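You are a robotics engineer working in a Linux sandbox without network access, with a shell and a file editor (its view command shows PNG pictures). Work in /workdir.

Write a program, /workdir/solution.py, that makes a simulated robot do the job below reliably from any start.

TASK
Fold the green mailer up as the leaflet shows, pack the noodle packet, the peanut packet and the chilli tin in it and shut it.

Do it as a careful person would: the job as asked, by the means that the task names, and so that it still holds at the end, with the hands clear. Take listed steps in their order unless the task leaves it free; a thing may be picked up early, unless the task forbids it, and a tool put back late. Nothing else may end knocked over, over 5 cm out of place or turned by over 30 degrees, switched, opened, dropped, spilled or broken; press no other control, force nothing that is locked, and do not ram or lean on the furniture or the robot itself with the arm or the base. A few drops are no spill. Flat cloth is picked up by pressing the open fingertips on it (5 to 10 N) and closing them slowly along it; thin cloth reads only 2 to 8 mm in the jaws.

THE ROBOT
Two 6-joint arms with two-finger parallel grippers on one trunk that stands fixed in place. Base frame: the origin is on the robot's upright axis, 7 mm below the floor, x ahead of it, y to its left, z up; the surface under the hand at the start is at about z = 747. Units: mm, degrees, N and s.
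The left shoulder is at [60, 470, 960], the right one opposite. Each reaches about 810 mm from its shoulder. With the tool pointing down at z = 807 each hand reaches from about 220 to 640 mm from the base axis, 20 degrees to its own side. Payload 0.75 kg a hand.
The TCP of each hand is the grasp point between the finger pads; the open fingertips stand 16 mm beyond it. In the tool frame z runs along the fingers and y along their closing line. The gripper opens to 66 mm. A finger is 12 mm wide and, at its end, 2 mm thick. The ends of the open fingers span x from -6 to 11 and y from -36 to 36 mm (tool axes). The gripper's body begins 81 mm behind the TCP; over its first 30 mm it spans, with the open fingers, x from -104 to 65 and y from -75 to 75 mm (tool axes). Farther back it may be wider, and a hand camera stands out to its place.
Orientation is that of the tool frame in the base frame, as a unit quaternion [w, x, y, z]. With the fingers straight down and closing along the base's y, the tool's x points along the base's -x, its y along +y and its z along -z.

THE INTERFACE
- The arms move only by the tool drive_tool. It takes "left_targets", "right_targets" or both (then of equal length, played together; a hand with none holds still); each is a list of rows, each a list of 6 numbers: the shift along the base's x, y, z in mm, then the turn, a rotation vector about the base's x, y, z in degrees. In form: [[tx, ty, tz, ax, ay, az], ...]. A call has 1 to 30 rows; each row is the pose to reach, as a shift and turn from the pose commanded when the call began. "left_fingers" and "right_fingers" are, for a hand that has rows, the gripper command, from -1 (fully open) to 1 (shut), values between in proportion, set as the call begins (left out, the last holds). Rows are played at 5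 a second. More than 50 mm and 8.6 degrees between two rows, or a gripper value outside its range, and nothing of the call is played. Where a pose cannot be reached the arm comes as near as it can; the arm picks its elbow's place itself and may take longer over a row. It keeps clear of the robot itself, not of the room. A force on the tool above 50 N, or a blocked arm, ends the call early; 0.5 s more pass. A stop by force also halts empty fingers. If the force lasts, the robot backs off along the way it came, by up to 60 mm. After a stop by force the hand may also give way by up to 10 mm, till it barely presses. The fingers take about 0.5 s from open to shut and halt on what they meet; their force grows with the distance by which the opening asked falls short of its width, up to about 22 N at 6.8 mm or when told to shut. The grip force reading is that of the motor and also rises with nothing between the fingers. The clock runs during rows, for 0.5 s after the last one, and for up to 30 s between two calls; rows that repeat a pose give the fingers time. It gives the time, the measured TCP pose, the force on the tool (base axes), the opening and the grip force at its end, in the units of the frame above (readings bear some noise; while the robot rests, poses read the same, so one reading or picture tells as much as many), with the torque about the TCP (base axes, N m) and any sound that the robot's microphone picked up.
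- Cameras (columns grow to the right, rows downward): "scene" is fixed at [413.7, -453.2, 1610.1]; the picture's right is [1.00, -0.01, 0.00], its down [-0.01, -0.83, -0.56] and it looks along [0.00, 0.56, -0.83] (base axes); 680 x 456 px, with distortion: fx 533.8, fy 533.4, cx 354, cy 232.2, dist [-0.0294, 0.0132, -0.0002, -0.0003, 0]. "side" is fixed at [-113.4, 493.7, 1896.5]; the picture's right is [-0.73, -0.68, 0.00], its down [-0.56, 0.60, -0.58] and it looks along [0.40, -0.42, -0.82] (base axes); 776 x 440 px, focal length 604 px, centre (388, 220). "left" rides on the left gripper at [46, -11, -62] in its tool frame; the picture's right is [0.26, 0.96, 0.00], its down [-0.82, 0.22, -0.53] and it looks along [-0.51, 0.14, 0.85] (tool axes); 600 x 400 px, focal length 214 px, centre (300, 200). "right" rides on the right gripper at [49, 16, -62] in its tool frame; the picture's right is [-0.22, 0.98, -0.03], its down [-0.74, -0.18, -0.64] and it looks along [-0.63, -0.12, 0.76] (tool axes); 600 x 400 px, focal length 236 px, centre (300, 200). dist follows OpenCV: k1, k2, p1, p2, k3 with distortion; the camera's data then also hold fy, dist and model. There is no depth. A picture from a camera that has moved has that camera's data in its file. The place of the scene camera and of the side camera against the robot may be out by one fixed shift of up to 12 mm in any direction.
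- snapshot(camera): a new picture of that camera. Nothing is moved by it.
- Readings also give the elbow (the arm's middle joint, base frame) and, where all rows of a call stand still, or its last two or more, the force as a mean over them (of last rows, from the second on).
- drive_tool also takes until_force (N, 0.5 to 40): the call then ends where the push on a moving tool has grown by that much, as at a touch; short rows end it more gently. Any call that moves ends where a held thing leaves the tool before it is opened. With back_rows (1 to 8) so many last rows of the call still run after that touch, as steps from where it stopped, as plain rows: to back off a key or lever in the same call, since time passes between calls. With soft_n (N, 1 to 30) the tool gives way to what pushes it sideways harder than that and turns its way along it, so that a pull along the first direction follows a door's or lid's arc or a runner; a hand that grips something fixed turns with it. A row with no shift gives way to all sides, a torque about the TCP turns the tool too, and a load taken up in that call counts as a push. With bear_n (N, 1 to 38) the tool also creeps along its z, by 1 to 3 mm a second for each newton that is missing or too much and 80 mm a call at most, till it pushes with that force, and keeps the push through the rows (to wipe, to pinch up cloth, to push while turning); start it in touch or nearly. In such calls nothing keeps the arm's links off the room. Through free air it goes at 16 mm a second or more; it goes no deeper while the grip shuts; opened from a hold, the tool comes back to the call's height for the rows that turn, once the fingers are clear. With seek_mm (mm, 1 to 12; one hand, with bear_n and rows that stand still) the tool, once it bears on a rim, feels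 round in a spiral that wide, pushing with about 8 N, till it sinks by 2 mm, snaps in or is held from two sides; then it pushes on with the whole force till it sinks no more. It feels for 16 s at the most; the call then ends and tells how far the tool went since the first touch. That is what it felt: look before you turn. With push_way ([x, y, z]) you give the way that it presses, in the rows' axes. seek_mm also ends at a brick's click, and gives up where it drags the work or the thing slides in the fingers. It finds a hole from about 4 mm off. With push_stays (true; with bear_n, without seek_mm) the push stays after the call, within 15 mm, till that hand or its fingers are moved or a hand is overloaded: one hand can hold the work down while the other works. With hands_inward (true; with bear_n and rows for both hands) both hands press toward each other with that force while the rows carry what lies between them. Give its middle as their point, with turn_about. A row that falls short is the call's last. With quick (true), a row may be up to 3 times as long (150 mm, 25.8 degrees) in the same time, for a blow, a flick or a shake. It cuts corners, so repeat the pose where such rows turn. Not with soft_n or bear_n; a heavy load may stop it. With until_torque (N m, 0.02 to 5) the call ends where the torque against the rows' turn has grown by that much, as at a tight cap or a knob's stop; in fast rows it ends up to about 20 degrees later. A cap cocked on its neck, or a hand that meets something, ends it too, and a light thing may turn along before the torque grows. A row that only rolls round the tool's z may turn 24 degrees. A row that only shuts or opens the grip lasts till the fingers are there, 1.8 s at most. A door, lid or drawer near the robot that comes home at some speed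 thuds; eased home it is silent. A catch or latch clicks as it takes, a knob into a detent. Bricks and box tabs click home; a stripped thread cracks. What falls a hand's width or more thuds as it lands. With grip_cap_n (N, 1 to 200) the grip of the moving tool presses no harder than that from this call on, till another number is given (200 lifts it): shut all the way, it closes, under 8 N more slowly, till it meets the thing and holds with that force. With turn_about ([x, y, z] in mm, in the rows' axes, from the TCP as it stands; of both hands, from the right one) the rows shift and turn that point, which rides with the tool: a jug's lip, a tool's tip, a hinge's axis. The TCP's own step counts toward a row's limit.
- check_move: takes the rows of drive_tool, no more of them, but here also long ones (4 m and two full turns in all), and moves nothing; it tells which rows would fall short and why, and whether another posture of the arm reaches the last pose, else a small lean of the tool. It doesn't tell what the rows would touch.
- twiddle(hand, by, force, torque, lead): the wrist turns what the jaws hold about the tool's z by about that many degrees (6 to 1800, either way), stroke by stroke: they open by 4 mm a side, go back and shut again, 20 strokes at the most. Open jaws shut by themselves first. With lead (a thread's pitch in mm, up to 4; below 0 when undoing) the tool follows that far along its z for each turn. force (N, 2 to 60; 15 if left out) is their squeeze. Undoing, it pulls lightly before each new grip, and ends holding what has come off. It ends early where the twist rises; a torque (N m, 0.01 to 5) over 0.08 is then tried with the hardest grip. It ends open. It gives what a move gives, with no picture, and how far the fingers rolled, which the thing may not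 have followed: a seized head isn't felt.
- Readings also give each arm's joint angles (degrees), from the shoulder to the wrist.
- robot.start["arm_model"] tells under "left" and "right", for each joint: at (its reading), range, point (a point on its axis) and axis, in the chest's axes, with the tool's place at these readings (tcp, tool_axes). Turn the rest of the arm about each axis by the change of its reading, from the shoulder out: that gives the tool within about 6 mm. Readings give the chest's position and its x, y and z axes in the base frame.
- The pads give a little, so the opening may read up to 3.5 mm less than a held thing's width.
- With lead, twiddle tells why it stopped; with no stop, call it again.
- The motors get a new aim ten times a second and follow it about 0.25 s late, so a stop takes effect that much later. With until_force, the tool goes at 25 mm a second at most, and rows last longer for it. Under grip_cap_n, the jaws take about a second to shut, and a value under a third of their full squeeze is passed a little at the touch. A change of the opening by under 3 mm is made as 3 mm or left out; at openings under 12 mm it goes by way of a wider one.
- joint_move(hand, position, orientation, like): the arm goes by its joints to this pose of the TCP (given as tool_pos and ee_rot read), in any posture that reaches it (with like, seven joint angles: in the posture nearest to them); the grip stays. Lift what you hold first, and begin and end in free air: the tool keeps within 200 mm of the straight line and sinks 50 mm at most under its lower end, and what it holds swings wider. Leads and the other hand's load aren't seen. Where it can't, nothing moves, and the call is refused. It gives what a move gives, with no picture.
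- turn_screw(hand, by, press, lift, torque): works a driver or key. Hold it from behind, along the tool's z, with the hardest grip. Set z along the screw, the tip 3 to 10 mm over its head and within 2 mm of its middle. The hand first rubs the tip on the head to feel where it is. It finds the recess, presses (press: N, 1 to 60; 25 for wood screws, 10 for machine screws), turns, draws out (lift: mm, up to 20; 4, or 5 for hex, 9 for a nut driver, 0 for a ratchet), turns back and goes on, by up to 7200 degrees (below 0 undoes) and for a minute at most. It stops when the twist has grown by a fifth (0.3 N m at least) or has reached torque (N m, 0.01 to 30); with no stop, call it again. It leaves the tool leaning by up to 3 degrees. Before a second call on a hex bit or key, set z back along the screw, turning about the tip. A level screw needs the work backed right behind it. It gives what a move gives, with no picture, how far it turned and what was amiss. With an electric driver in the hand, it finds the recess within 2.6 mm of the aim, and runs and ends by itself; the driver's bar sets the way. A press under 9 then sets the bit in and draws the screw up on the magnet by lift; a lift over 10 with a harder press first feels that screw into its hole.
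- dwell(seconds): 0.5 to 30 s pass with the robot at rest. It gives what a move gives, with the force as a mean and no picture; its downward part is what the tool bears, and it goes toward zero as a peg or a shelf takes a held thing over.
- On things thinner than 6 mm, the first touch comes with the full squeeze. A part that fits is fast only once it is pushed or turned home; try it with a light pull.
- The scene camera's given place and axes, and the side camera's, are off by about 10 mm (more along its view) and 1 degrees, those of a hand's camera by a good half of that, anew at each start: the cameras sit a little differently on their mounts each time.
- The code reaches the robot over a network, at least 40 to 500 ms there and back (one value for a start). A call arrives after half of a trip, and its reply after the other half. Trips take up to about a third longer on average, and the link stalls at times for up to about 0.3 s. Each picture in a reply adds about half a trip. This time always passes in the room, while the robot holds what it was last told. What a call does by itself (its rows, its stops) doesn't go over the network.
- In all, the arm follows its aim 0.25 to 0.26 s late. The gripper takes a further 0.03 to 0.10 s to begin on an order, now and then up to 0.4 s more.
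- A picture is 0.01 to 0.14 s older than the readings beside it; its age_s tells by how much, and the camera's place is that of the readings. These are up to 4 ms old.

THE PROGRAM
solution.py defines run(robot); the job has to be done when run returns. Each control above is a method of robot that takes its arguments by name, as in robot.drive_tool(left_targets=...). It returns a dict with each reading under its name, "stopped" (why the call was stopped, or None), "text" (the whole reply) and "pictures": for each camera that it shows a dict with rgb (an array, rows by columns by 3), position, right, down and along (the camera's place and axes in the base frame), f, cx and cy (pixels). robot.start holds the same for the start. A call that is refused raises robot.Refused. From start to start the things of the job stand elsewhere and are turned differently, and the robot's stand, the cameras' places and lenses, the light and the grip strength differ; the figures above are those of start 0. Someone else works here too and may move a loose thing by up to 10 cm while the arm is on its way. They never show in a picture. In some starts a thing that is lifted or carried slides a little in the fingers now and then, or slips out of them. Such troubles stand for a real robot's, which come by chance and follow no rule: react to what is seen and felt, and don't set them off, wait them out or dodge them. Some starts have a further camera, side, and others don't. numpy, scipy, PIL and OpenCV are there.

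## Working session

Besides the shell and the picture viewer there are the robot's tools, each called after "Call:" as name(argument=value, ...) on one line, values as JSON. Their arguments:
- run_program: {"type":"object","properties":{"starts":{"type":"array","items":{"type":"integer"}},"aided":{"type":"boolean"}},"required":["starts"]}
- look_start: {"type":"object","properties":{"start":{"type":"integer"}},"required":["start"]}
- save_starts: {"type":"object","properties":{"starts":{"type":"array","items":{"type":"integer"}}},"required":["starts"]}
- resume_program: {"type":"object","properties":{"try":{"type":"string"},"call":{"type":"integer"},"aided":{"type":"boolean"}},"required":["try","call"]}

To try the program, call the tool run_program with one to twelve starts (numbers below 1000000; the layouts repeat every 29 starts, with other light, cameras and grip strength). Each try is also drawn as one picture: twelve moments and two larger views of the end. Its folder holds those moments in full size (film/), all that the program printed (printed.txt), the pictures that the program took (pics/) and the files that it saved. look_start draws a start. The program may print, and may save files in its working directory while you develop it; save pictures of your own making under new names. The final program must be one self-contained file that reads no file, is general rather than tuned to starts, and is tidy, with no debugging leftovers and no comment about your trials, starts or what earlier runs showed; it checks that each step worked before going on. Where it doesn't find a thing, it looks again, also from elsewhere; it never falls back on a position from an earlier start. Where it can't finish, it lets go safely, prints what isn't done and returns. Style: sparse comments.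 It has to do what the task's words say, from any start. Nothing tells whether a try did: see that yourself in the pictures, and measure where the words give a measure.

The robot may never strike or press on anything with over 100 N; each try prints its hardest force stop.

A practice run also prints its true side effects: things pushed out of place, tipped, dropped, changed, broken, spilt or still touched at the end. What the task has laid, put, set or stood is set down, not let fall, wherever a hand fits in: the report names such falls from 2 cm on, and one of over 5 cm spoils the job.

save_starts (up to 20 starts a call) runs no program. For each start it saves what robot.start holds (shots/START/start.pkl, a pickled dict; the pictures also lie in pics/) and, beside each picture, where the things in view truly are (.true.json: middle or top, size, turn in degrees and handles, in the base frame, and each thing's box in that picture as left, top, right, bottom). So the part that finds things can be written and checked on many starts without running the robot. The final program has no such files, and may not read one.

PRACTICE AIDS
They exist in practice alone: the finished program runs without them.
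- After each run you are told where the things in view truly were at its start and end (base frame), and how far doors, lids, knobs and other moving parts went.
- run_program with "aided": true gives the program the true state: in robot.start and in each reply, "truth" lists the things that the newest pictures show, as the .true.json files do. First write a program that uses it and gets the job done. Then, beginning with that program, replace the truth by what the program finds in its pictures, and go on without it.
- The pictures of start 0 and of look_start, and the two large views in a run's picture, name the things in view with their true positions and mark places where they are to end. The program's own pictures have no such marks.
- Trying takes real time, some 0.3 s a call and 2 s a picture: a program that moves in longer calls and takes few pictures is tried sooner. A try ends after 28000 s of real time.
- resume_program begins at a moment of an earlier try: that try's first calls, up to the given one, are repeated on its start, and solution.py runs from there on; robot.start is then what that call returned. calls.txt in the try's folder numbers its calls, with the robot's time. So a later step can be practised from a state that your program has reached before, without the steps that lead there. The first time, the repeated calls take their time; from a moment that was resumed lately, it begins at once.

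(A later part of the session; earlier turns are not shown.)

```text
truly, at the end (base frame, mm): green mailer middle [385.0, -123.0, 744.0], turned -92.0 degrees; noodle packet middle [391.0, -132.0, 773.0], turned 87.0 degrees; green mailer inside top [389.0, -123.0, 746.0], turned -92.0 degrees; peanut packet middle [392.0, -96.0, 755.0], turned -3.0 degrees; chilli tin middle [388.0, -161.0, 755.0], turned -173.0 degrees; green mailer right wall top middle [381.0, -213.0, 808.0], turned to 88.8 degrees (shut 90.0, open 0.0); green mailer right outer wall middle [381.0, -216.0, 776.0], turned to 89.6 degrees (shut 90.0, open 0.0); green mailer right inner wall middle [382.0, -209.0, 777.0], turned to 90.5 degrees (shut 90.0, open 0.0); green mailer right lid wing middle [383.0, -203.0, 782.0], turned to 95.0 degrees (shut 90.0, open 0.0); napkin middle [519.0, 251.0, 759.0], its own corners [[554.0, 290.0, 762.0], [602.0, 160.0, 752.0], [458.0, 199.0, 744.0], [434.0, 346.0, 744.0]], 25% lying open; green mailer lid middle [386.0, -123.0, 805.0], turned to 91.3 degrees (shut 90.0, open 0.0); mailer leaflet middle [679.0, -339.0, 876.0], turned -102.0 degrees; green mailer front wall middle [328.0, -121.0, 776.0], turned to 89.2 degrees (shut 90.0, open 0.0); green mailer tuck flap middle [331.0, -121.0, 775.0], turned to 88.3 degrees (shut 90.0, open 0.0); green mailer back wall middle [441.0, -125.0, 776.0], turned to 91.1 degrees (shut 90.0, open 0.0); green mailer left wall top middle [389.0, -33.0, 808.0], turned to 81.6 degrees (shut 90.0, open 0.0)
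truly, parts that move: green mailer right inner wall turns from 90 (shut) to 0 (open) degrees: 0 at the start, 0 to 105.4 on the way, 90.5 at the end; green mailer right back ear turns from 90 (shut) to 0 (open) degrees: 0 at the start, -24.8 to 172 on the way, 89.5 at the end; green mailer right wall top turns from 90 (shut) to 0 (open) degrees: 0 at the start, 0 to 99.5 on the way, 88.8 at the end; green mailer right outer wall turns from 90 (shut) to 0 (open) degrees: -0 at the start, -0 to 90.4 on the way, 89.6 at the end; green mailer right lid wing turns from 90 (shut) to 0 (open) degrees: 0 at the start, -11.7 to 172 on the way, 95 at the end; green mailer right front ear turns from 90 (shut) to 0 (open) degrees: -0 at the start, -50.9 to 172 on the way, 89.5 at the end; green mailer back wall turns from 90 (shut) to 0 (open) degrees: -0 at the start, -0.1 to 91.2 on the way, 91.1 at the end; green mailer lid turns from 90 (shut) to 0 (open) degrees: -0 at the start, -3.5 to 91.3 on the way, 91.3 at the end
folding the front: the right hand was held off its way
folding the front: stopped in row 3 (left hand): the force on the tool passed its limit at 50 N (the readings are from after the stop); the commanded pose is now the measured one
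folding the front: the right hand was held off its way

start 208: the program ran to its end; ended at 1288 s after 640 calls; force stops 0; side effects: none; picture: runs/182_start208/film.png
truly, at the start (base frame, mm): green mailer middle [383.0, -274.0, 749.0], turned -59.0 degrees; noodle packet middle [352.0, 73.0, 764.0], turned -56.0 degrees; green mailer inside top [386.0, -272.0, 750.0], turned -59.0 degrees; peanut packet middle [461.0, 92.0, 763.0], turned -143.0 degrees; chilli tin middle [570.0, 63.0, 764.0], turned -34.0 degrees; green mailer front wall middle [307.0, -318.0, 749.0], turned to 0.0 degrees (shut 90.0, open 0.0); green mailer back wall middle [459.0, -229.0, 749.0], turned to -0.0 degrees (shut 90.0, open 0.0); green mailer left outer wall middle [319.0, -166.0, 749.0], turned to -0.0 degrees (shut 90.0, open 0.0); green mailer left front ear middle [250.0, -219.0, 749.0], turned to -0.0 degrees (shut 90.0, open 0.0); green mailer right outer wall middle [447.0, -381.0, 749.0], turned to -0.0 degrees (shut 90.0, open 0.0); green mailer right front ear middle [367.0, -417.0, 749.0], turned to -0.0 degrees (shut 90.0, open 0.0); green mailer left wall top middle [302.0, -136.0, 749.0], turned to 0.0 degrees (shut 90.0, open 0.0); green mailer left back ear middle [399.0, -131.0, 749.0], turned to 0.0 degrees (shut 90.0, open 0.0); green mailer right back ear middle [516.0, -329.0, 749.0], turned to 0.0 degrees (shut 90.0, open 0.0); green mailer right wall top middle [464.0, -411.0, 749.0], turned to 0.0 degrees (shut 90.0, open 0.0); green mailer left inner wall middle [284.0, -106.0, 749.0], turned to 0.0 degrees (shut 90.0, open 0.0)
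truly, at the end (base frame, mm): green mailer middle [381.0, -121.0, 749.0], turned -97.0 degrees; noodle packet middle [388.0, -128.0, 776.0], turned -94.0 degrees; green mailer inside top [385.0, -121.0, 750.0], turned -97.0 degrees; peanut packet middle [390.0, -95.0, 758.0], turned 173.0 degrees; chilli tin middle [383.0, -161.0, 759.0], turned -19.0 degrees; green mailer right wall top middle [370.0, -210.0, 812.0], turned to 88.4 degrees (shut 90.0, open 0.0); green mailer right outer wall middle [370.0, -214.0, 780.0], turned to 89.6 degrees (shut 90.0, open 0.0); green mailer right inner wall middle [371.0, -206.0, 781.0], turned to 91.0 degrees (shut 90.0, open 0.0); green mailer right lid wing middle [372.0, -200.0, 786.0], turned to 95.2 degrees (shut 90.0, open 0.0); green mailer lid middle [381.0, -121.0, 809.0], turned to 91.3 degrees (shut 90.0, open 0.0); green mailer back wall middle [436.0, -127.0, 780.0], turned to 91.1 degrees (shut 90.0, open 0.0); green mailer tuck flap middle [328.0, -114.0, 779.0], turned to 88.3 degrees (shut 90.0, open 0.0); green mailer front wall middle [325.0, -114.0, 780.0], turned to 89.3 degrees (shut 90.0, open 0.0); napkin middle [610.0, 279.0, 763.0], its own corners [[647.0, 317.0, 766.0], [691.0, 186.0, 756.0], [549.0, 229.0, 748.0], [528.0, 376.0, 748.0]], 25% lying open; green mailer left wall top middle [392.0, -31.0, 812.0], turned to 84.7 degrees (shut 90.0, open 0.0); green mailer left lid wing middle [392.0, -42.0, 786.0], turned to 95.3 degrees (shut 90.0, open 0.0)
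truly, parts that move: green mailer front wall turns from 90 (shut) to 0 (open) degrees: 0 at the start, 0 to 157.2 on the way, 89.3 at the end; green mailer back wall turns from 90 (shut) to 0 (open) degrees: -0 at the start, -0.1 to 91.2 on the way, 91.1 at the end; green mailer left outer wall turns from 90 (shut) to 0 (open) degrees: -0 at the start, -0.1 to 91.9 on the way, 89.6 at the end; green mailer left front ear turns from 90 (shut) to 0 (open) degrees: -0 at the start, -61 to 172 on the way, 89.5 at the end; green mailer right outer wall turns from 90 (shut) to 0 (open) degrees: -0 at the start, -0.9 to 90.5 on the way, 89.6 at the end; green mailer right front ear turns from 90 (shut) to 0 (open) degrees: -0 at the start, -61 to 172 on the way, 89.7 at the end; green mailer left wall top turns from 90 (shut) to 0 (open) degrees: 0 at the start, 0 to 90.3 on the way, 84.7 at the end; green mailer left back ear turns from 90 (shut) to 0 (open) degrees: 0 at the start, -24.5 to 172 on the way, 89.8 at the end

start 211: the program ran to its end; ended at 1539 s after 815 calls; force stops 0; side effects: none; picture: runs/182_start211/film.png
truly, at the start (base frame, mm): green mailer middle [435.0, -279.0, 747.0], turned -98.0 degrees; noodle packet middle [402.0, 5.0, 764.0], turned -175.0 degrees; green mailer inside top [439.0, -279.0, 749.0], turned -98.0 degrees; peanut packet middle [404.0, 108.0, 763.0], turned -27.0 degrees; chilli tin middle [361.0, 186.0, 763.0], turned -172.0 degrees; green mailer front wall middle [348.0, -266.0, 747.0], turned to 0.0 degrees (shut 90.0, open 0.0); small goods board middle [375.0, 113.0, 750.0], turned 5.0 degrees; green mailer right front ear middle [333.0, -380.0, 747.0], turned to -0.0 degrees (shut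 90.0, open 0.0); green mailer right outer wall middle [417.0, -402.0, 747.0], turned to -0.0 degrees (shut 90.0, open 0.0); green mailer right wall top middle [412.0, -437.0, 747.0], turned to 0.0 degrees (shut 90.0, open 0.0); green mailer back wall middle [522.0, -291.0, 747.0], turned to -0.0 degrees (shut 90.0, open 0.0); green mailer right back ear middle [504.0, -405.0, 747.0], turned to 0.0 degrees (shut 90.0, open 0.0); green mailer left inner wall middle [463.0, -86.0, 747.0], turned to 0.0 degrees (shut 90.0, open 0.0); green mailer right inner wall middle [407.0, -471.0, 747.0], turned to 0.0 degrees (shut 90.0, open 0.0); green mailer left front ear middle [366.0, -152.0, 747.0], turned to -0.0 degrees (shut 90.0, open 0.0); green mailer left outer wall middle [453.0, -155.0, 747.0], turned to -0.0 degrees (shut 90.0, open 0.0)
truly, at the end (base frame, mm): noodle packet middle [431.0, -153.0, 777.0], turned 83.0 degrees; green mailer right wall top middle [413.0, -238.0, 811.0], turned to 85.8 degrees (shut 90.0, open 0.0); green mailer right outer wall middle [412.0, -242.0, 779.0], turned to 89.6 degrees (shut 90.0, open 0.0); green mailer right inner wall middle [413.0, -234.0, 780.0], turned to 93.6 degrees (shut 90.0, open 0.0); green mailer right lid wing middle [415.0, -228.0, 785.0], turned to 95.2 degrees (shut 90.0, open 0.0); green mailer lid middle [425.0, -149.0, 808.0], turned to 91.5 degrees (shut 90.0, open 0.0); green mailer front wall middle [369.0, -141.0, 779.0], turned to 89.4 degrees (shut 90.0, open 0.0); green mailer back wall middle [480.0, -156.0, 779.0], turned to 90.9 degrees (shut 90.0, open 0.0); napkin middle [618.0, 263.0, 762.0], its own corners [[650.0, 308.0, 764.0], [715.0, 184.0, 755.0], [565.0, 193.0, 747.0], [513.0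, 348.0, 746.0]], 27% lying open; small goods board middle [375.0, 113.0, 750.0], turned 5.0 degrees; green mailer left wall top middle [437.0, -59.0, 810.0], turned to 88.5 degrees (shut 90.0, open 0.0); green mailer left lid wing middle [437.0, -70.0, 785.0], turned to 95.2 degrees (shut 90.0, open 0.0); green mailer left inner wall middle [436.0, -63.0, 779.0], turned to 90.8 degrees (shut 90.0, open 0.0); green mailer left outer wall middle [437.0, -56.0, 779.0], turned to 89.6 degrees (shut 90.0, open 0.0)
truly, parts that move: green mailer front wall turns from 90 (shut) to 0 (open) degrees: 0 at the start, 0 to 151 on the way, 89.4 at the end; green mailer right front ear turns from 90 (shut) to 0 (open) degrees: -0 at the start, -36.2 to 172 on the way, 89.5 at the end; green mailer right outer wall turns from 90 (shut) to 0 (open) degrees: -0 at the start, -0.8 to 90.5 on the way, 89.6 at the end; green mailer right wall top turns from 90 (shut) to 0 (open) degrees: 0 at the start, 0 to 99.4 on the way, 85.8 at the end; green mailer back wall turns from 90 (shut) to 0 (open) degrees: -0 at the start, -0.2 to 91.2 on the way, 90.9 at the end; green mailer right back ear turns from 90 (shut) to 0 (open) degrees: 0 at the start, -18.9 to 172 on the way, 89.8 at the end; green mailer left inner wall turns from 90 (shut) to 0 (open) degrees: 0 at the start, 0 to 111.8 on the way, 90.8 at the end; green mailer right inner wall turns from 90 (shut) to 0 (open) degrees: 0 at the start, 0 to 119.7 on the way, 93.6 at the end

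start 216: the program ran to its end; ended at 1306 s after 623 calls; force stops 0; side effects: none; picture: runs/182_start216/film.png
truly, at the start (base frame, mm): green mailer middle [422.0, -213.0, 745.0], turned -123.0 degrees; noodle packet middle [393.0, 122.0, 761.0], turned 150.0 degrees; green mailer inside top [425.0, -215.0, 747.0], turned -123.0 degrees; peanut packet middle [482.0, 99.0, 761.0], turned 68.0 degrees; chilli tin middle [546.0, 89.0, 760.0], turned 112.0 degrees; small goods board middle [474.0, 115.0, 748.0], turned -97.0 degrees; green mailer left front ear middle [411.0, -69.0, 745.0], turned to -0.0 degrees (shut 90.0, open 0.0); green mailer front wall middle [348.0, -165.0, 745.0], turned to 0.0 degrees (shut 90.0, open 0.0); green mailer right front ear middle [286.0, -262.0, 745.0], turned to -0.0 degrees (shut 90.0, open 0.0); green mailer left inner wall middle [527.0, -50.0, 745.0], turned to 0.0 degrees (shut 90.0, open 0.0); green mailer right outer wall middle [354.0, -318.0, 745.0], turned to -0.0 degrees (shut 90.0, open 0.0); green mailer left wall top middle [509.0, -79.0, 745.0], turned to 0.0 degrees (shut 90.0, open 0.0); green mailer right wall top middle [335.0, -347.0, 745.0], turned to 0.0 degrees (shut 90.0, open 0.0); green mailer left outer wall middle [490.0, -108.0, 745.0], turned to -0.0 degrees (shut 90.0, open 0.0); green mailer right inner wall middle [316.0, -376.0, 745.0], turned to 0.0 degrees (shut 90.0, open 0.0); green mailer back wall middle [496.0, -261.0, 745.0], turned to -0.0 degrees (shut 90.0, open 0.0)
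truly, at the end (base frame, mm): green mailer middle [368.0, -59.0, 745.0], turned -98.0 degrees; noodle packet middle [375.0, -63.0, 774.0], turned -99.0 degrees; green mailer inside top [372.0, -59.0, 747.0], turned -98.0 degrees; peanut packet middle [382.0, -33.0, 756.0], turned 176.0 degrees; chilli tin middle [369.0, -97.0, 755.0], turned 130.0 degrees; green mailer right wall top middle [355.0, -148.0, 808.0], turned to 90.4 degrees (shut 90.0, open 0.0); green mailer right outer wall middle [355.0, -151.0, 777.0], turned to 89.6 degrees (shut 90.0, open 0.0); green mailer right inner wall middle [356.0, -144.0, 777.0], turned to 88.9 degrees (shut 90.0, open 0.0); green mailer right lid wing middle [358.0, -138.0, 783.0], turned to 95.9 degrees (shut 90.0, open 0.0); napkin middle [642.0, 290.0, 760.0], its own corners [[677.0, 329.0, 763.0], [727.0, 201.0, 753.0], [583.0, 237.0, 745.0], [555.0, 384.0, 745.0]], 25% lying open; green mailer lid middle [369.0, -59.0, 806.0], turned to 91.5 degrees (shut 90.0, open 0.0); small goods board middle [474.0, 115.0, 748.0], turned -97.0 degrees; green mailer back wall middle [424.0, -67.0, 777.0], turned to 90.9 degrees (shut 90.0, open 0.0); green mailer tuck flap middle [315.0, -51.0, 776.0], turned to 88.1 degrees (shut 90.0, open 0.0); green mailer front wall middle [312.0, -51.0, 777.0], turned to 89.4 degrees (shut 90.0, open 0.0); green mailer left wall top middle [381.0, 30.0, 809.0], turned to 83.3 degrees (shut 90.0, open 0.0)
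truly, parts that move: green mailer left front ear turns from 90 (shut) to 0 (open) degrees: -0 at the start, -33.6 to 172 on the way, 89.5 at the end; green mailer front wall turns from 90 (shut) to 0 (open) degrees: 0 at the start, 0 to 149.1 on the way, 89.4 at the end; green mailer right front ear turns from 90 (shut) to 0 (open) degrees: -0 at the start, -26.2 to 172 on the way, 89.5 at the end; green mailer left inner wall turns from 90 (shut) to 0 (open) degrees: 0 at the start, 0 to 117.7 on the way, 96 at the end; green mailer right outer wall turns from 90 (shut) to 0 (open) degrees: -0 at the start, -0.6 to 90.4 on the way, 89.6 at the end; green mailer left wall top turns from 90 (shut) to 0 (open) degrees: 0 at the start, -0.1 to 99.1 on the way, 83.3 at the end; green mailer right wall top turns from 90 (shut) to 0 (open) degrees: 0 at the start, 0 to 99.6 on the way, 90.4 at the end; green mailer left outer wall turns from 90 (shut) to 0 (open) degrees: -0 at the start, -0.1 to 90.6 on the way, 89.6 at the end
folding the front: the right hand was held off its way

start 221: the program ran to its end; ended at 1271 s after 771 calls; force stops 2, the hardest at 61 N; side effects: none; picture: runs/182_start221/film.png
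truly, at the start (base frame, mm): green mailer middle [239.0, -179.0, 737.0], turned -102.0 degrees; noodle packet middle [289.0, 149.0, 753.0], turned 81.0 degrees; green mailer inside top [243.0, -180.0, 739.0], turned -102.0 degrees; peanut packet middle [394.0, 153.0, 752.0], turned -53.0 degrees; chilli tin middle [460.0, 112.0, 753.0], turned 160.0 degrees; small goods board middle [385.0, 134.0, 740.0], turned -99.0 degrees; green mailer left inner wall middle [278.0, 11.0, 737.0], turned to 0.0 degrees (shut 90.0, open 0.0); green mailer left wall top middle [271.0, -22.0, 737.0], turned to 0.0 degrees (shut 90.0, open 0.0); green mailer back wall middle [325.0, -197.0, 737.0], turned to -0.0 degrees (shut 90.0, open 0.0); green mailer lid middle [410.0, -214.0, 737.0], turned to -0.0 degrees (shut 90.0, open 0.0); green mailer left outer wall middle [264.0, -56.0, 737.0], turned to -0.0 degrees (shut 90.0, open 0.0); green mailer left back ear middle [347.0, -84.0, 737.0], turned to 0.0 degrees (shut 90.0, open 0.0); green mailer right lid wing middle [389.0, -317.0, 737.0], turned to 0.0 degrees (shut 90.0, open 0.0); green mailer left lid wing middle [431.0, -111.0, 737.0], turned to 0.0 degrees (shut 90.0, open 0.0); green mailer right back ear middle [300.0, -309.0, 737.0], turned to 0.0 degrees (shut 90.0, open 0.0); green mailer tuck flap middle [491.0, -231.0, 737.0], turned to -0.0 degrees (shut 90.0, open 0.0)
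truly, at the end (base frame, mm): green mailer middle [351.0, -103.0, 737.0], turned -87.0 degrees; noodle packet middle [307.0, 205.0, 753.0], turned 71.0 degrees; green mailer inside top [355.0, -103.0, 739.0], turned -87.0 degrees; peanut packet middle [410.0, 189.0, 752.0], turned -64.0 degrees; chilli tin middle [468.0, 137.0, 753.0], turned 149.0 degrees; green mailer right inner wall middle [362.0, -297.0, 738.0], turned to 0.1 degrees (shut 90.0, open 0.0); green mailer right lid wing middle [432.0, -204.0, 854.0], turned to 3.9 degrees (shut 90.0, open 0.0); napkin middle [495.0, 338.0, 752.0], its own corners [[530.0, 377.0, 755.0], [580.0, 249.0, 745.0], [435.0, 285.0, 737.0], [408.0, 431.0, 737.0]], 25% lying open; green mailer right wall top middle [360.0, -263.0, 738.0], turned to 0.0 degrees (shut 90.0, open 0.0); green mailer right outer wall middle [358.0, -228.0, 738.0], turned to 0.1 degrees (shut 90.0, open 0.0); green mailer right front ear middle [320.0, -194.0, 771.0], turned to 91.6 degrees (shut 90.0, open 0.0); green mailer right back ear middle [394.0, -189.0, 772.0], turned to 93.7 degrees (shut 90.0, open 0.0); small goods board middle [398.0, 174.0, 740.0], turned -109.0 degrees; green mailer tuck flap middle [434.0, -99.0, 936.0], turned to 8.9 degrees (shut 90.0, open 0.0); green mailer lid middle [427.0, -99.0, 854.0], turned to 4.4 degrees (shut 90.0, open 0.0); mailer leaflet middle [649.0, -258.0, 869.0], turned -105.0 degrees
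truly, parts that move: green mailer left inner wall turns from 90 (shut) to 0 (open) degrees: 0 at the start, 0 to 123.5 on the way, 73.7 at the end; green mailer left wall top turns from 90 (shut) to 0 (open) degrees: 0 at the start, 0 to 78.4 on the way, 42.2 at the end; green mailer back wall turns from 90 (shut) to 0 (open) degrees: -0 at the start, -0.1 to 140.1 on the way, 78.1 at the end; green mailer lid turns from 90 (shut) to 0 (open) degrees: -0 at the start, -0.6 to 15.1 on the way, 4.4 at the end; green mailer left outer wall turns from 90 (shut) to 0 (open) degrees: -0 at the start, -0.1 to 92.4 on the way, 52.4 at the end; green mailer left back ear turns from 90 (shut) to 0 (open) degrees: 0 at the start, -6.2 to 172 on the way, 90 at the end; green mailer right lid wing turns from 90 (shut) to 0 (open) degrees: 0 at the start, -6.3 to 45.3 on the way, 3.9 at the end; green mailer left lid wing turns from 90 (shut) to 0 (open) degrees: 0 at the start, -37.6 to 4.6 on the way, -14.5 at the end
folding the back: row 22 (row 22: the arm would meet the robot's body; short by 5.0 mm and 3.0 degrees)
locking the left side: the tabs did not click
locking the left side: the tabs did not click
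locking the left side: the tabs did not click
locking the left side: the tabs did not click
Stopped: the left side does not lock. Not done: locking the left side, locking the right side, packing the goods, folding the lid's flaps, shutting the lid.

start 225: the program ran to its end; ended at 1341 s after 657 calls; force stops 0; side effects: none; picture: runs/182_start225/film.png
truly, at the start (base frame, mm): green mailer middle [317.0, -180.0, 732.0], turned -137.0 degrees; noodle packet middle [458.0, 101.0, 747.0], turned 49.0 degrees; green mailer inside top [319.0, -183.0, 733.0], turned -137.0 degrees; peanut packet middle [384.0, 147.0, 747.0], turned -102.0 degrees; chilli tin middle [305.0, 135.0, 747.0], turned 147.0 degrees; green mailer back wall middle [376.0, -244.0, 732.0], turned to -0.0 degrees (shut 90.0, open 0.0); green mailer left back ear middle [460.0, -165.0, 732.0], turned to 0.0 degrees (shut 90.0, open 0.0); green mailer lid middle [435.0, -308.0, 732.0], turned to -0.0 degrees (shut 90.0, open 0.0); green mailer left outer wall middle [408.0, -95.0, 732.0], turned to -0.0 degrees (shut 90.0, open 0.0); green mailer right back ear middle [291.0, -321.0, 732.0], turned to 0.0 degrees (shut 90.0, open 0.0); small goods board middle [387.0, 126.0, 734.0], turned 83.0 degrees; green mailer front wall middle [257.0, -115.0, 732.0], turned to 0.0 degrees (shut 90.0, open 0.0); green mailer right outer wall middle [225.0, -264.0, 732.0], turned to -0.0 degrees (shut 90.0, open 0.0); green mailer left lid wing middle [512.0, -237.0, 732.0], turned to 0.0 degrees (shut 90.0, open 0.0); green mailer left wall top middle [434.0, -71.0, 732.0], turned to 0.0 degrees (shut 90.0, open 0.0); green mailer right lid wing middle [358.0, -380.0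, 732.0], turned to 0.0 degrees (shut 90.0, open 0.0)
truly, at the end (base frame, mm): green mailer middle [386.0, -67.0, 732.0], turned -94.0 degrees; noodle packet middle [394.0, -73.0, 760.0], turned 84.0 degrees; green mailer inside top [390.0, -68.0, 733.0], turned -94.0 degrees; peanut packet middle [390.0, -41.0, 742.0], turned 178.0 degrees; chilli tin middle [389.0, -106.0, 742.0], turned 80.0 degrees; green mailer right wall top middle [379.0, -157.0, 795.0], turned to 90.4 degrees (shut 90.0, open 0.0); napkin middle [542.0, 278.0, 746.0], its own corners [[579.0, 316.0, 749.0], [622.0, 185.0, 739.0], [480.0, 229.0, 731.0], [460.0, 376.0, 731.0]], 25% lying open; green mailer right outer wall middle [379.0, -161.0, 763.0], turned to 89.6 degrees (shut 90.0, open 0.0); green mailer right inner wall middle [380.0, -153.0, 764.0], turned to 89.0 degrees (shut 90.0, open 0.0); green mailer right lid wing middle [381.0, -147.0, 769.0], turned to 95.4 degrees (shut 90.0, open 0.0); small goods board middle [387.0, 126.0, 734.0], turned 83.0 degrees; green mailer lid middle [387.0, -67.0, 792.0], turned to 91.4 degrees (shut 90.0, open 0.0); mailer leaflet middle [700.0, -250.0, 863.0], turned -98.0 degrees; green mailer front wall middle [330.0, -63.0, 763.0], turned to 89.4 degrees (shut 90.0, open 0.0); green mailer tuck flap middle [333.0, -63.0, 762.0], turned to 88.2 degrees (shut 90.0, open 0.0); green mailer back wall middle [442.0, -72.0, 763.0], turned to 91.0 degrees (shut 90.0, open 0.0)
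truly, parts that move: green mailer back wall turns from 90 (shut) to 0 (open) degrees: -0 at the start, -0.1 to 91.2 on the way, 91 at the end; green mailer left back ear turns from 90 (shut) to 0 (open) degrees: 0 at the start, -25.3 to 172 on the way, 89.5 at the end; green mailer lid turns from 90 (shut) to 0 (open) degrees: -0 at the start, -18.8 to 91.4 on the way, 91.4 at the end; green mailer left outer wall turns from 90 (shut) to 0 (open) degrees: -0 at the start, -0.1 to 91 on the way, 89.6 at the end; green mailer right back ear turns from 90 (shut) to 0 (open) degrees: 0 at the start, -25.3 to 172 on the way, 89.6 at the end; green mailer front wall turns from 90 (shut) to 0 (open) degrees: 0 at the start, 0 to 154.6 on the way, 89.4 at the end; green mailer right outer wall turns from 90 (shut) to 0 (open) degrees: -0 at the start, -0.1 to 90.4 on the way, 89.6 at the end; green mailer left lid wing turns from 90 (shut) to 0 (open) degrees: 0 at the start, 0 to 172 on the way, 95.7 at the end
folding the front: the fingers lost their hold

start 226: the program ran to its end; ended at 1151 s after 669 calls; force stops 0; side effects: none; picture: runs/182_start226/film.png
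truly, at the start (base frame, mm): green mailer middle [381.0, -203.0, 736.0], turned -108.0 degrees; noodle packet middle [372.0, 103.0, 752.0], turned 166.0 degrees; green mailer inside top [385.0, -205.0, 737.0], turned -108.0 degrees; peanut packet middle [482.0, 85.0, 751.0], turned 81.0 degrees; chilli tin middle [584.0, 59.0, 750.0], turned -57.0 degrees; green mailer right outer wall middle [343.0, -322.0, 736.0], turned to -0.0 degrees (shut 90.0, open 0.0); green mailer right back ear middle [429.0, -339.0, 736.0], turned to 0.0 degrees (shut 90.0, open 0.0); green mailer back wall middle [465.0, -230.0, 736.0], turned to -0.0 degrees (shut 90.0, open 0.0); green mailer right wall top middle [332.0, -356.0, 736.0], turned to 0.0 degrees (shut 90.0, open 0.0); green mailer right front ear middle [264.0, -286.0, 736.0], turned to -0.0 degrees (shut 90.0, open 0.0); green mailer right inner wall middle [322.0, -388.0, 736.0], turned to 0.0 degrees (shut 90.0, open 0.0); green mailer front wall middle [298.0, -177.0, 736.0], turned to 0.0 degrees (shut 90.0, open 0.0); green mailer right lid wing middle [516.0, -357.0, 736.0], turned to 0.0 degrees (shut 90.0, open 0.0); green mailer lid middle [547.0, -256.0, 736.0], turned to -0.0 degrees (shut 90.0, open 0.0); green mailer left back ear middle [499.0, -120.0, 736.0], turned to 0.0 degrees (shut 90.0, open 0.0); small goods board middle [474.0, 94.0, 738.0], turned -107.0 degrees
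truly, at the end (base frame, mm): green mailer middle [361.0, -97.0, 736.0], turned -98.0 degrees; noodle packet middle [366.0, -98.0, 764.0], turned -96.0 degrees; green mailer inside top [365.0, -97.0, 737.0], turned -98.0 degrees; peanut packet middle [369.0, -70.0, 746.0], turned 169.0 degrees; green mailer right wall top middle [348.0, -186.0, 799.0], turned to 85.1 degrees (shut 90.0, open 0.0); green mailer right outer wall middle [348.0, -190.0, 767.0], turned to 89.6 degrees (shut 90.0, open 0.0); green mailer right inner wall middle [349.0, -183.0, 768.0], turned to 94.9 degrees (shut 90.0, open 0.0); green mailer right lid wing middle [351.0, -176.0, 773.0], turned to 94.7 degrees (shut 90.0, open 0.0); green mailer lid middle [361.0, -97.0, 796.0], turned to 91.5 degrees (shut 90.0, open 0.0); napkin middle [629.0, 280.0, 750.0], its own corners [[664.0, 319.0, 753.0], [714.0, 191.0, 743.0], [570.0, 227.0, 735.0], [542.0, 373.0, 735.0]], 25% lying open; green mailer back wall middle [416.0, -105.0, 767.0], turned to 91.0 degrees (shut 90.0, open 0.0); green mailer tuck flap middle [308.0, -89.0, 766.0], turned to 88.1 degrees (shut 90.0, open 0.0); green mailer front wall middle [305.0, -89.0, 767.0], turned to 89.5 degrees (shut 90.0, open 0.0); small goods board middle [474.0, 94.0, 738.0], turned -107.0 degrees
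truly, parts that move: green mailer right outer wall turns from 90 (shut) to 0 (open) degrees: -0 at the start, -0.1 to 90.4 on the way, 89.6 at the end; green mailer right back ear turns from 90 (shut) to 0 (open) degrees: 0 at the start, -11.5 to 172 on the way, 89.5 at the end; green mailer back wall turns from 90 (shut) to 0 (open) degrees: -0 at the start, -0 to 91.2 on the way, 91 at the end; green mailer right wall top turns from 90 (shut) to 0 (open) degrees: 0 at the start, 0 to 99.5 on the way, 85.1 at the end; green mailer right front ear turns from 90 (shut) to 0 (open) degrees: -0 at the start, -24 to 172 on the way, 89.5 at the end; green mailer right inner wall turns from 90 (shut) to 0 (open) degrees: 0 at the start, 0 to 118.4 on the way, 94.9 at the end; green mailer front wall turns from 90 (shut) to 0 (open) degrees: 0 at the start, 0 to 148.5 on the way, 89.5 at the end; green mailer right lid wing turns from 90 (shut) to 0 (open) degrees: 0 at the start, -8.4 to 172 on the way, 94.7 at the end
folding the front: the fingers lost their hold
```

View /workdir/runs/182_start221/film.png

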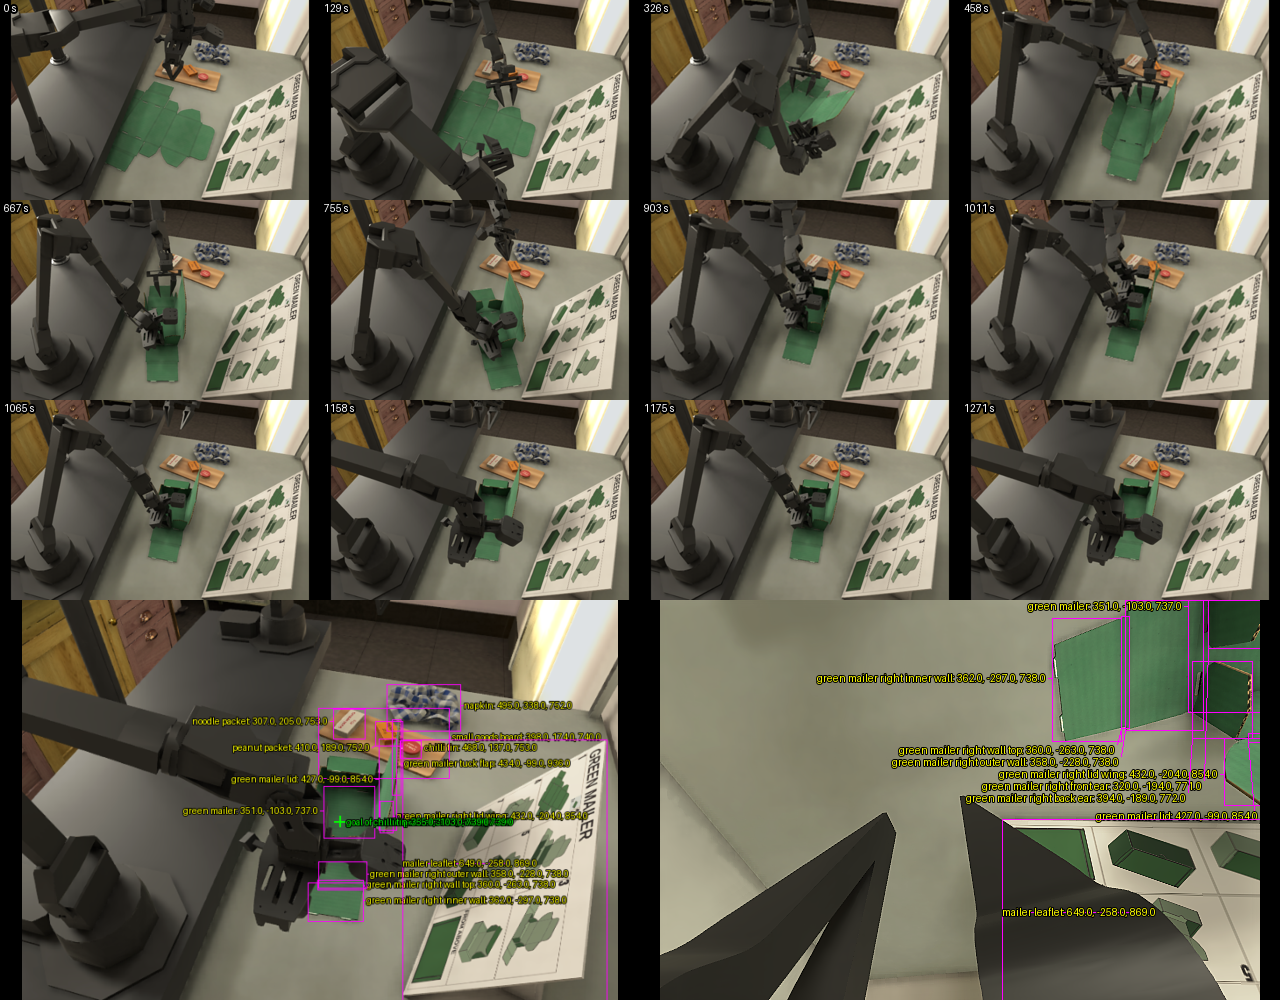

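```bash
cd /workdir && ls runs/182_start221 runs/182_start221/film && ls runs/182_start221/pics | wc -l && cat runs/182_start221/printed.txt && head -c 1500 runs/182_start221/calls.txt && wc -l src/*
```

```text
runs/182_start221:
calls.txt
film
film.png
pics
printed.txt
solution.py

runs/182_start221/film:
00_0s.png
01_129s.png
02_326s.png
03_458s.png
04_667s.png
05_755s.png
06_903s.png
07_1011s.png
08_1065s.png
09_1158s.png
10_1175s.png
11_1271s.png
500
folding the back: row 22 (row 22: the arm would meet the robot's body; short by 5.0 mm and 3.0 degrees)
locking the left side: the tabs did not click
locking the left side: the tabs did not click
locking the left side: the tabs did not click
locking the left side: the tabs did not click
Stopped: the left side does not lock. Not done: locking the left side, locking the right side, packing the goods, folding the lid's flaps, shutting the lid.
1 2.8 s joint_move
2 4.4 s joint_move
3 4.5 s snapshot
4 6.6 s joint_move
5 6.7 s snapshot
6 8.2 s joint_move
7 8.3 s snapshot
8 10.1 s joint_move
9 11.7 s joint_move
10 13.4 s joint_move
11 16.0 s joint_move
12 16.1 s snapshot
13 18.3 s joint_move
14 19.2 s joint_move
15 19.4 s snapshot
16 22.3 s joint_move
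17 22.4 s snapshot
18 25.6 s joint_move
19 27.9 s joint_move
20 29.5 s joint_move
21 29.6 s snapshot
22 31.8 s joint_move
23 32.7 s joint_move
24 32.8 s snapshot
25 34.9 s joint_move
26 36.9 s joint_move
27 37.0 s snapshot
28 38.4 s joint_move
29 38.5 s snapshot
30 40.8 s joint_move
31 42.0 s joint_move
32 42.1 s snapshot
33 43.9 s joint_move
34 44.0 s snapshot
35 47.6 s joint_move
36 47.7 s snapshot
37 49.8 s joint_move
38 51.8 s joint_move
39 51.9 s snapshot
40 53.1 s joint_move
41 53.2 s snapshot
42 57.1 s joint_move
43 57.2 s snapshot
44 59.7 s joint_move
45 61.3 s joint_move
46 62.9 s joint_move
47 63.0 s snapshot
48 63.2 s snapshot
49 66.0 s joint_move
50 66.0 s snapshot
51 71.2 s joint_move
52 71.3 s snapshot
53 71.5 s snapshot
54 71.7 s snapshot
55 73.7 s drive_tool
56 75.0 s drive_tool
57 76.5 s drive_tool
58 76.6 s snapshot
59 76.7 s snapshot
60 76.9 s snapshot
61 78.6 s joint_move
62 80.8 s drive_tool
63 85.9 s drive_tool
64 87.7 s drive_tool
65 90.2 s drive_tool
66 95.1 s drive_tool
67 96.5 s drive_tool
68 98.6 s joint_move
69 98.7 s snapshot
70 98.9 s snapshot
71 99.0 s snapshot
72 101.0 s drive_tool
73 101.9 s drive_tool
74 102.7 s joint_move
75 103.0 s snap   350 src/1_arms.py
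   148 src/2_model.py
   323 src/3_sight.py
   382 src/4_moves.py
   299 src/5_cell.py
   571 src/6_job.py
  2073 total
```

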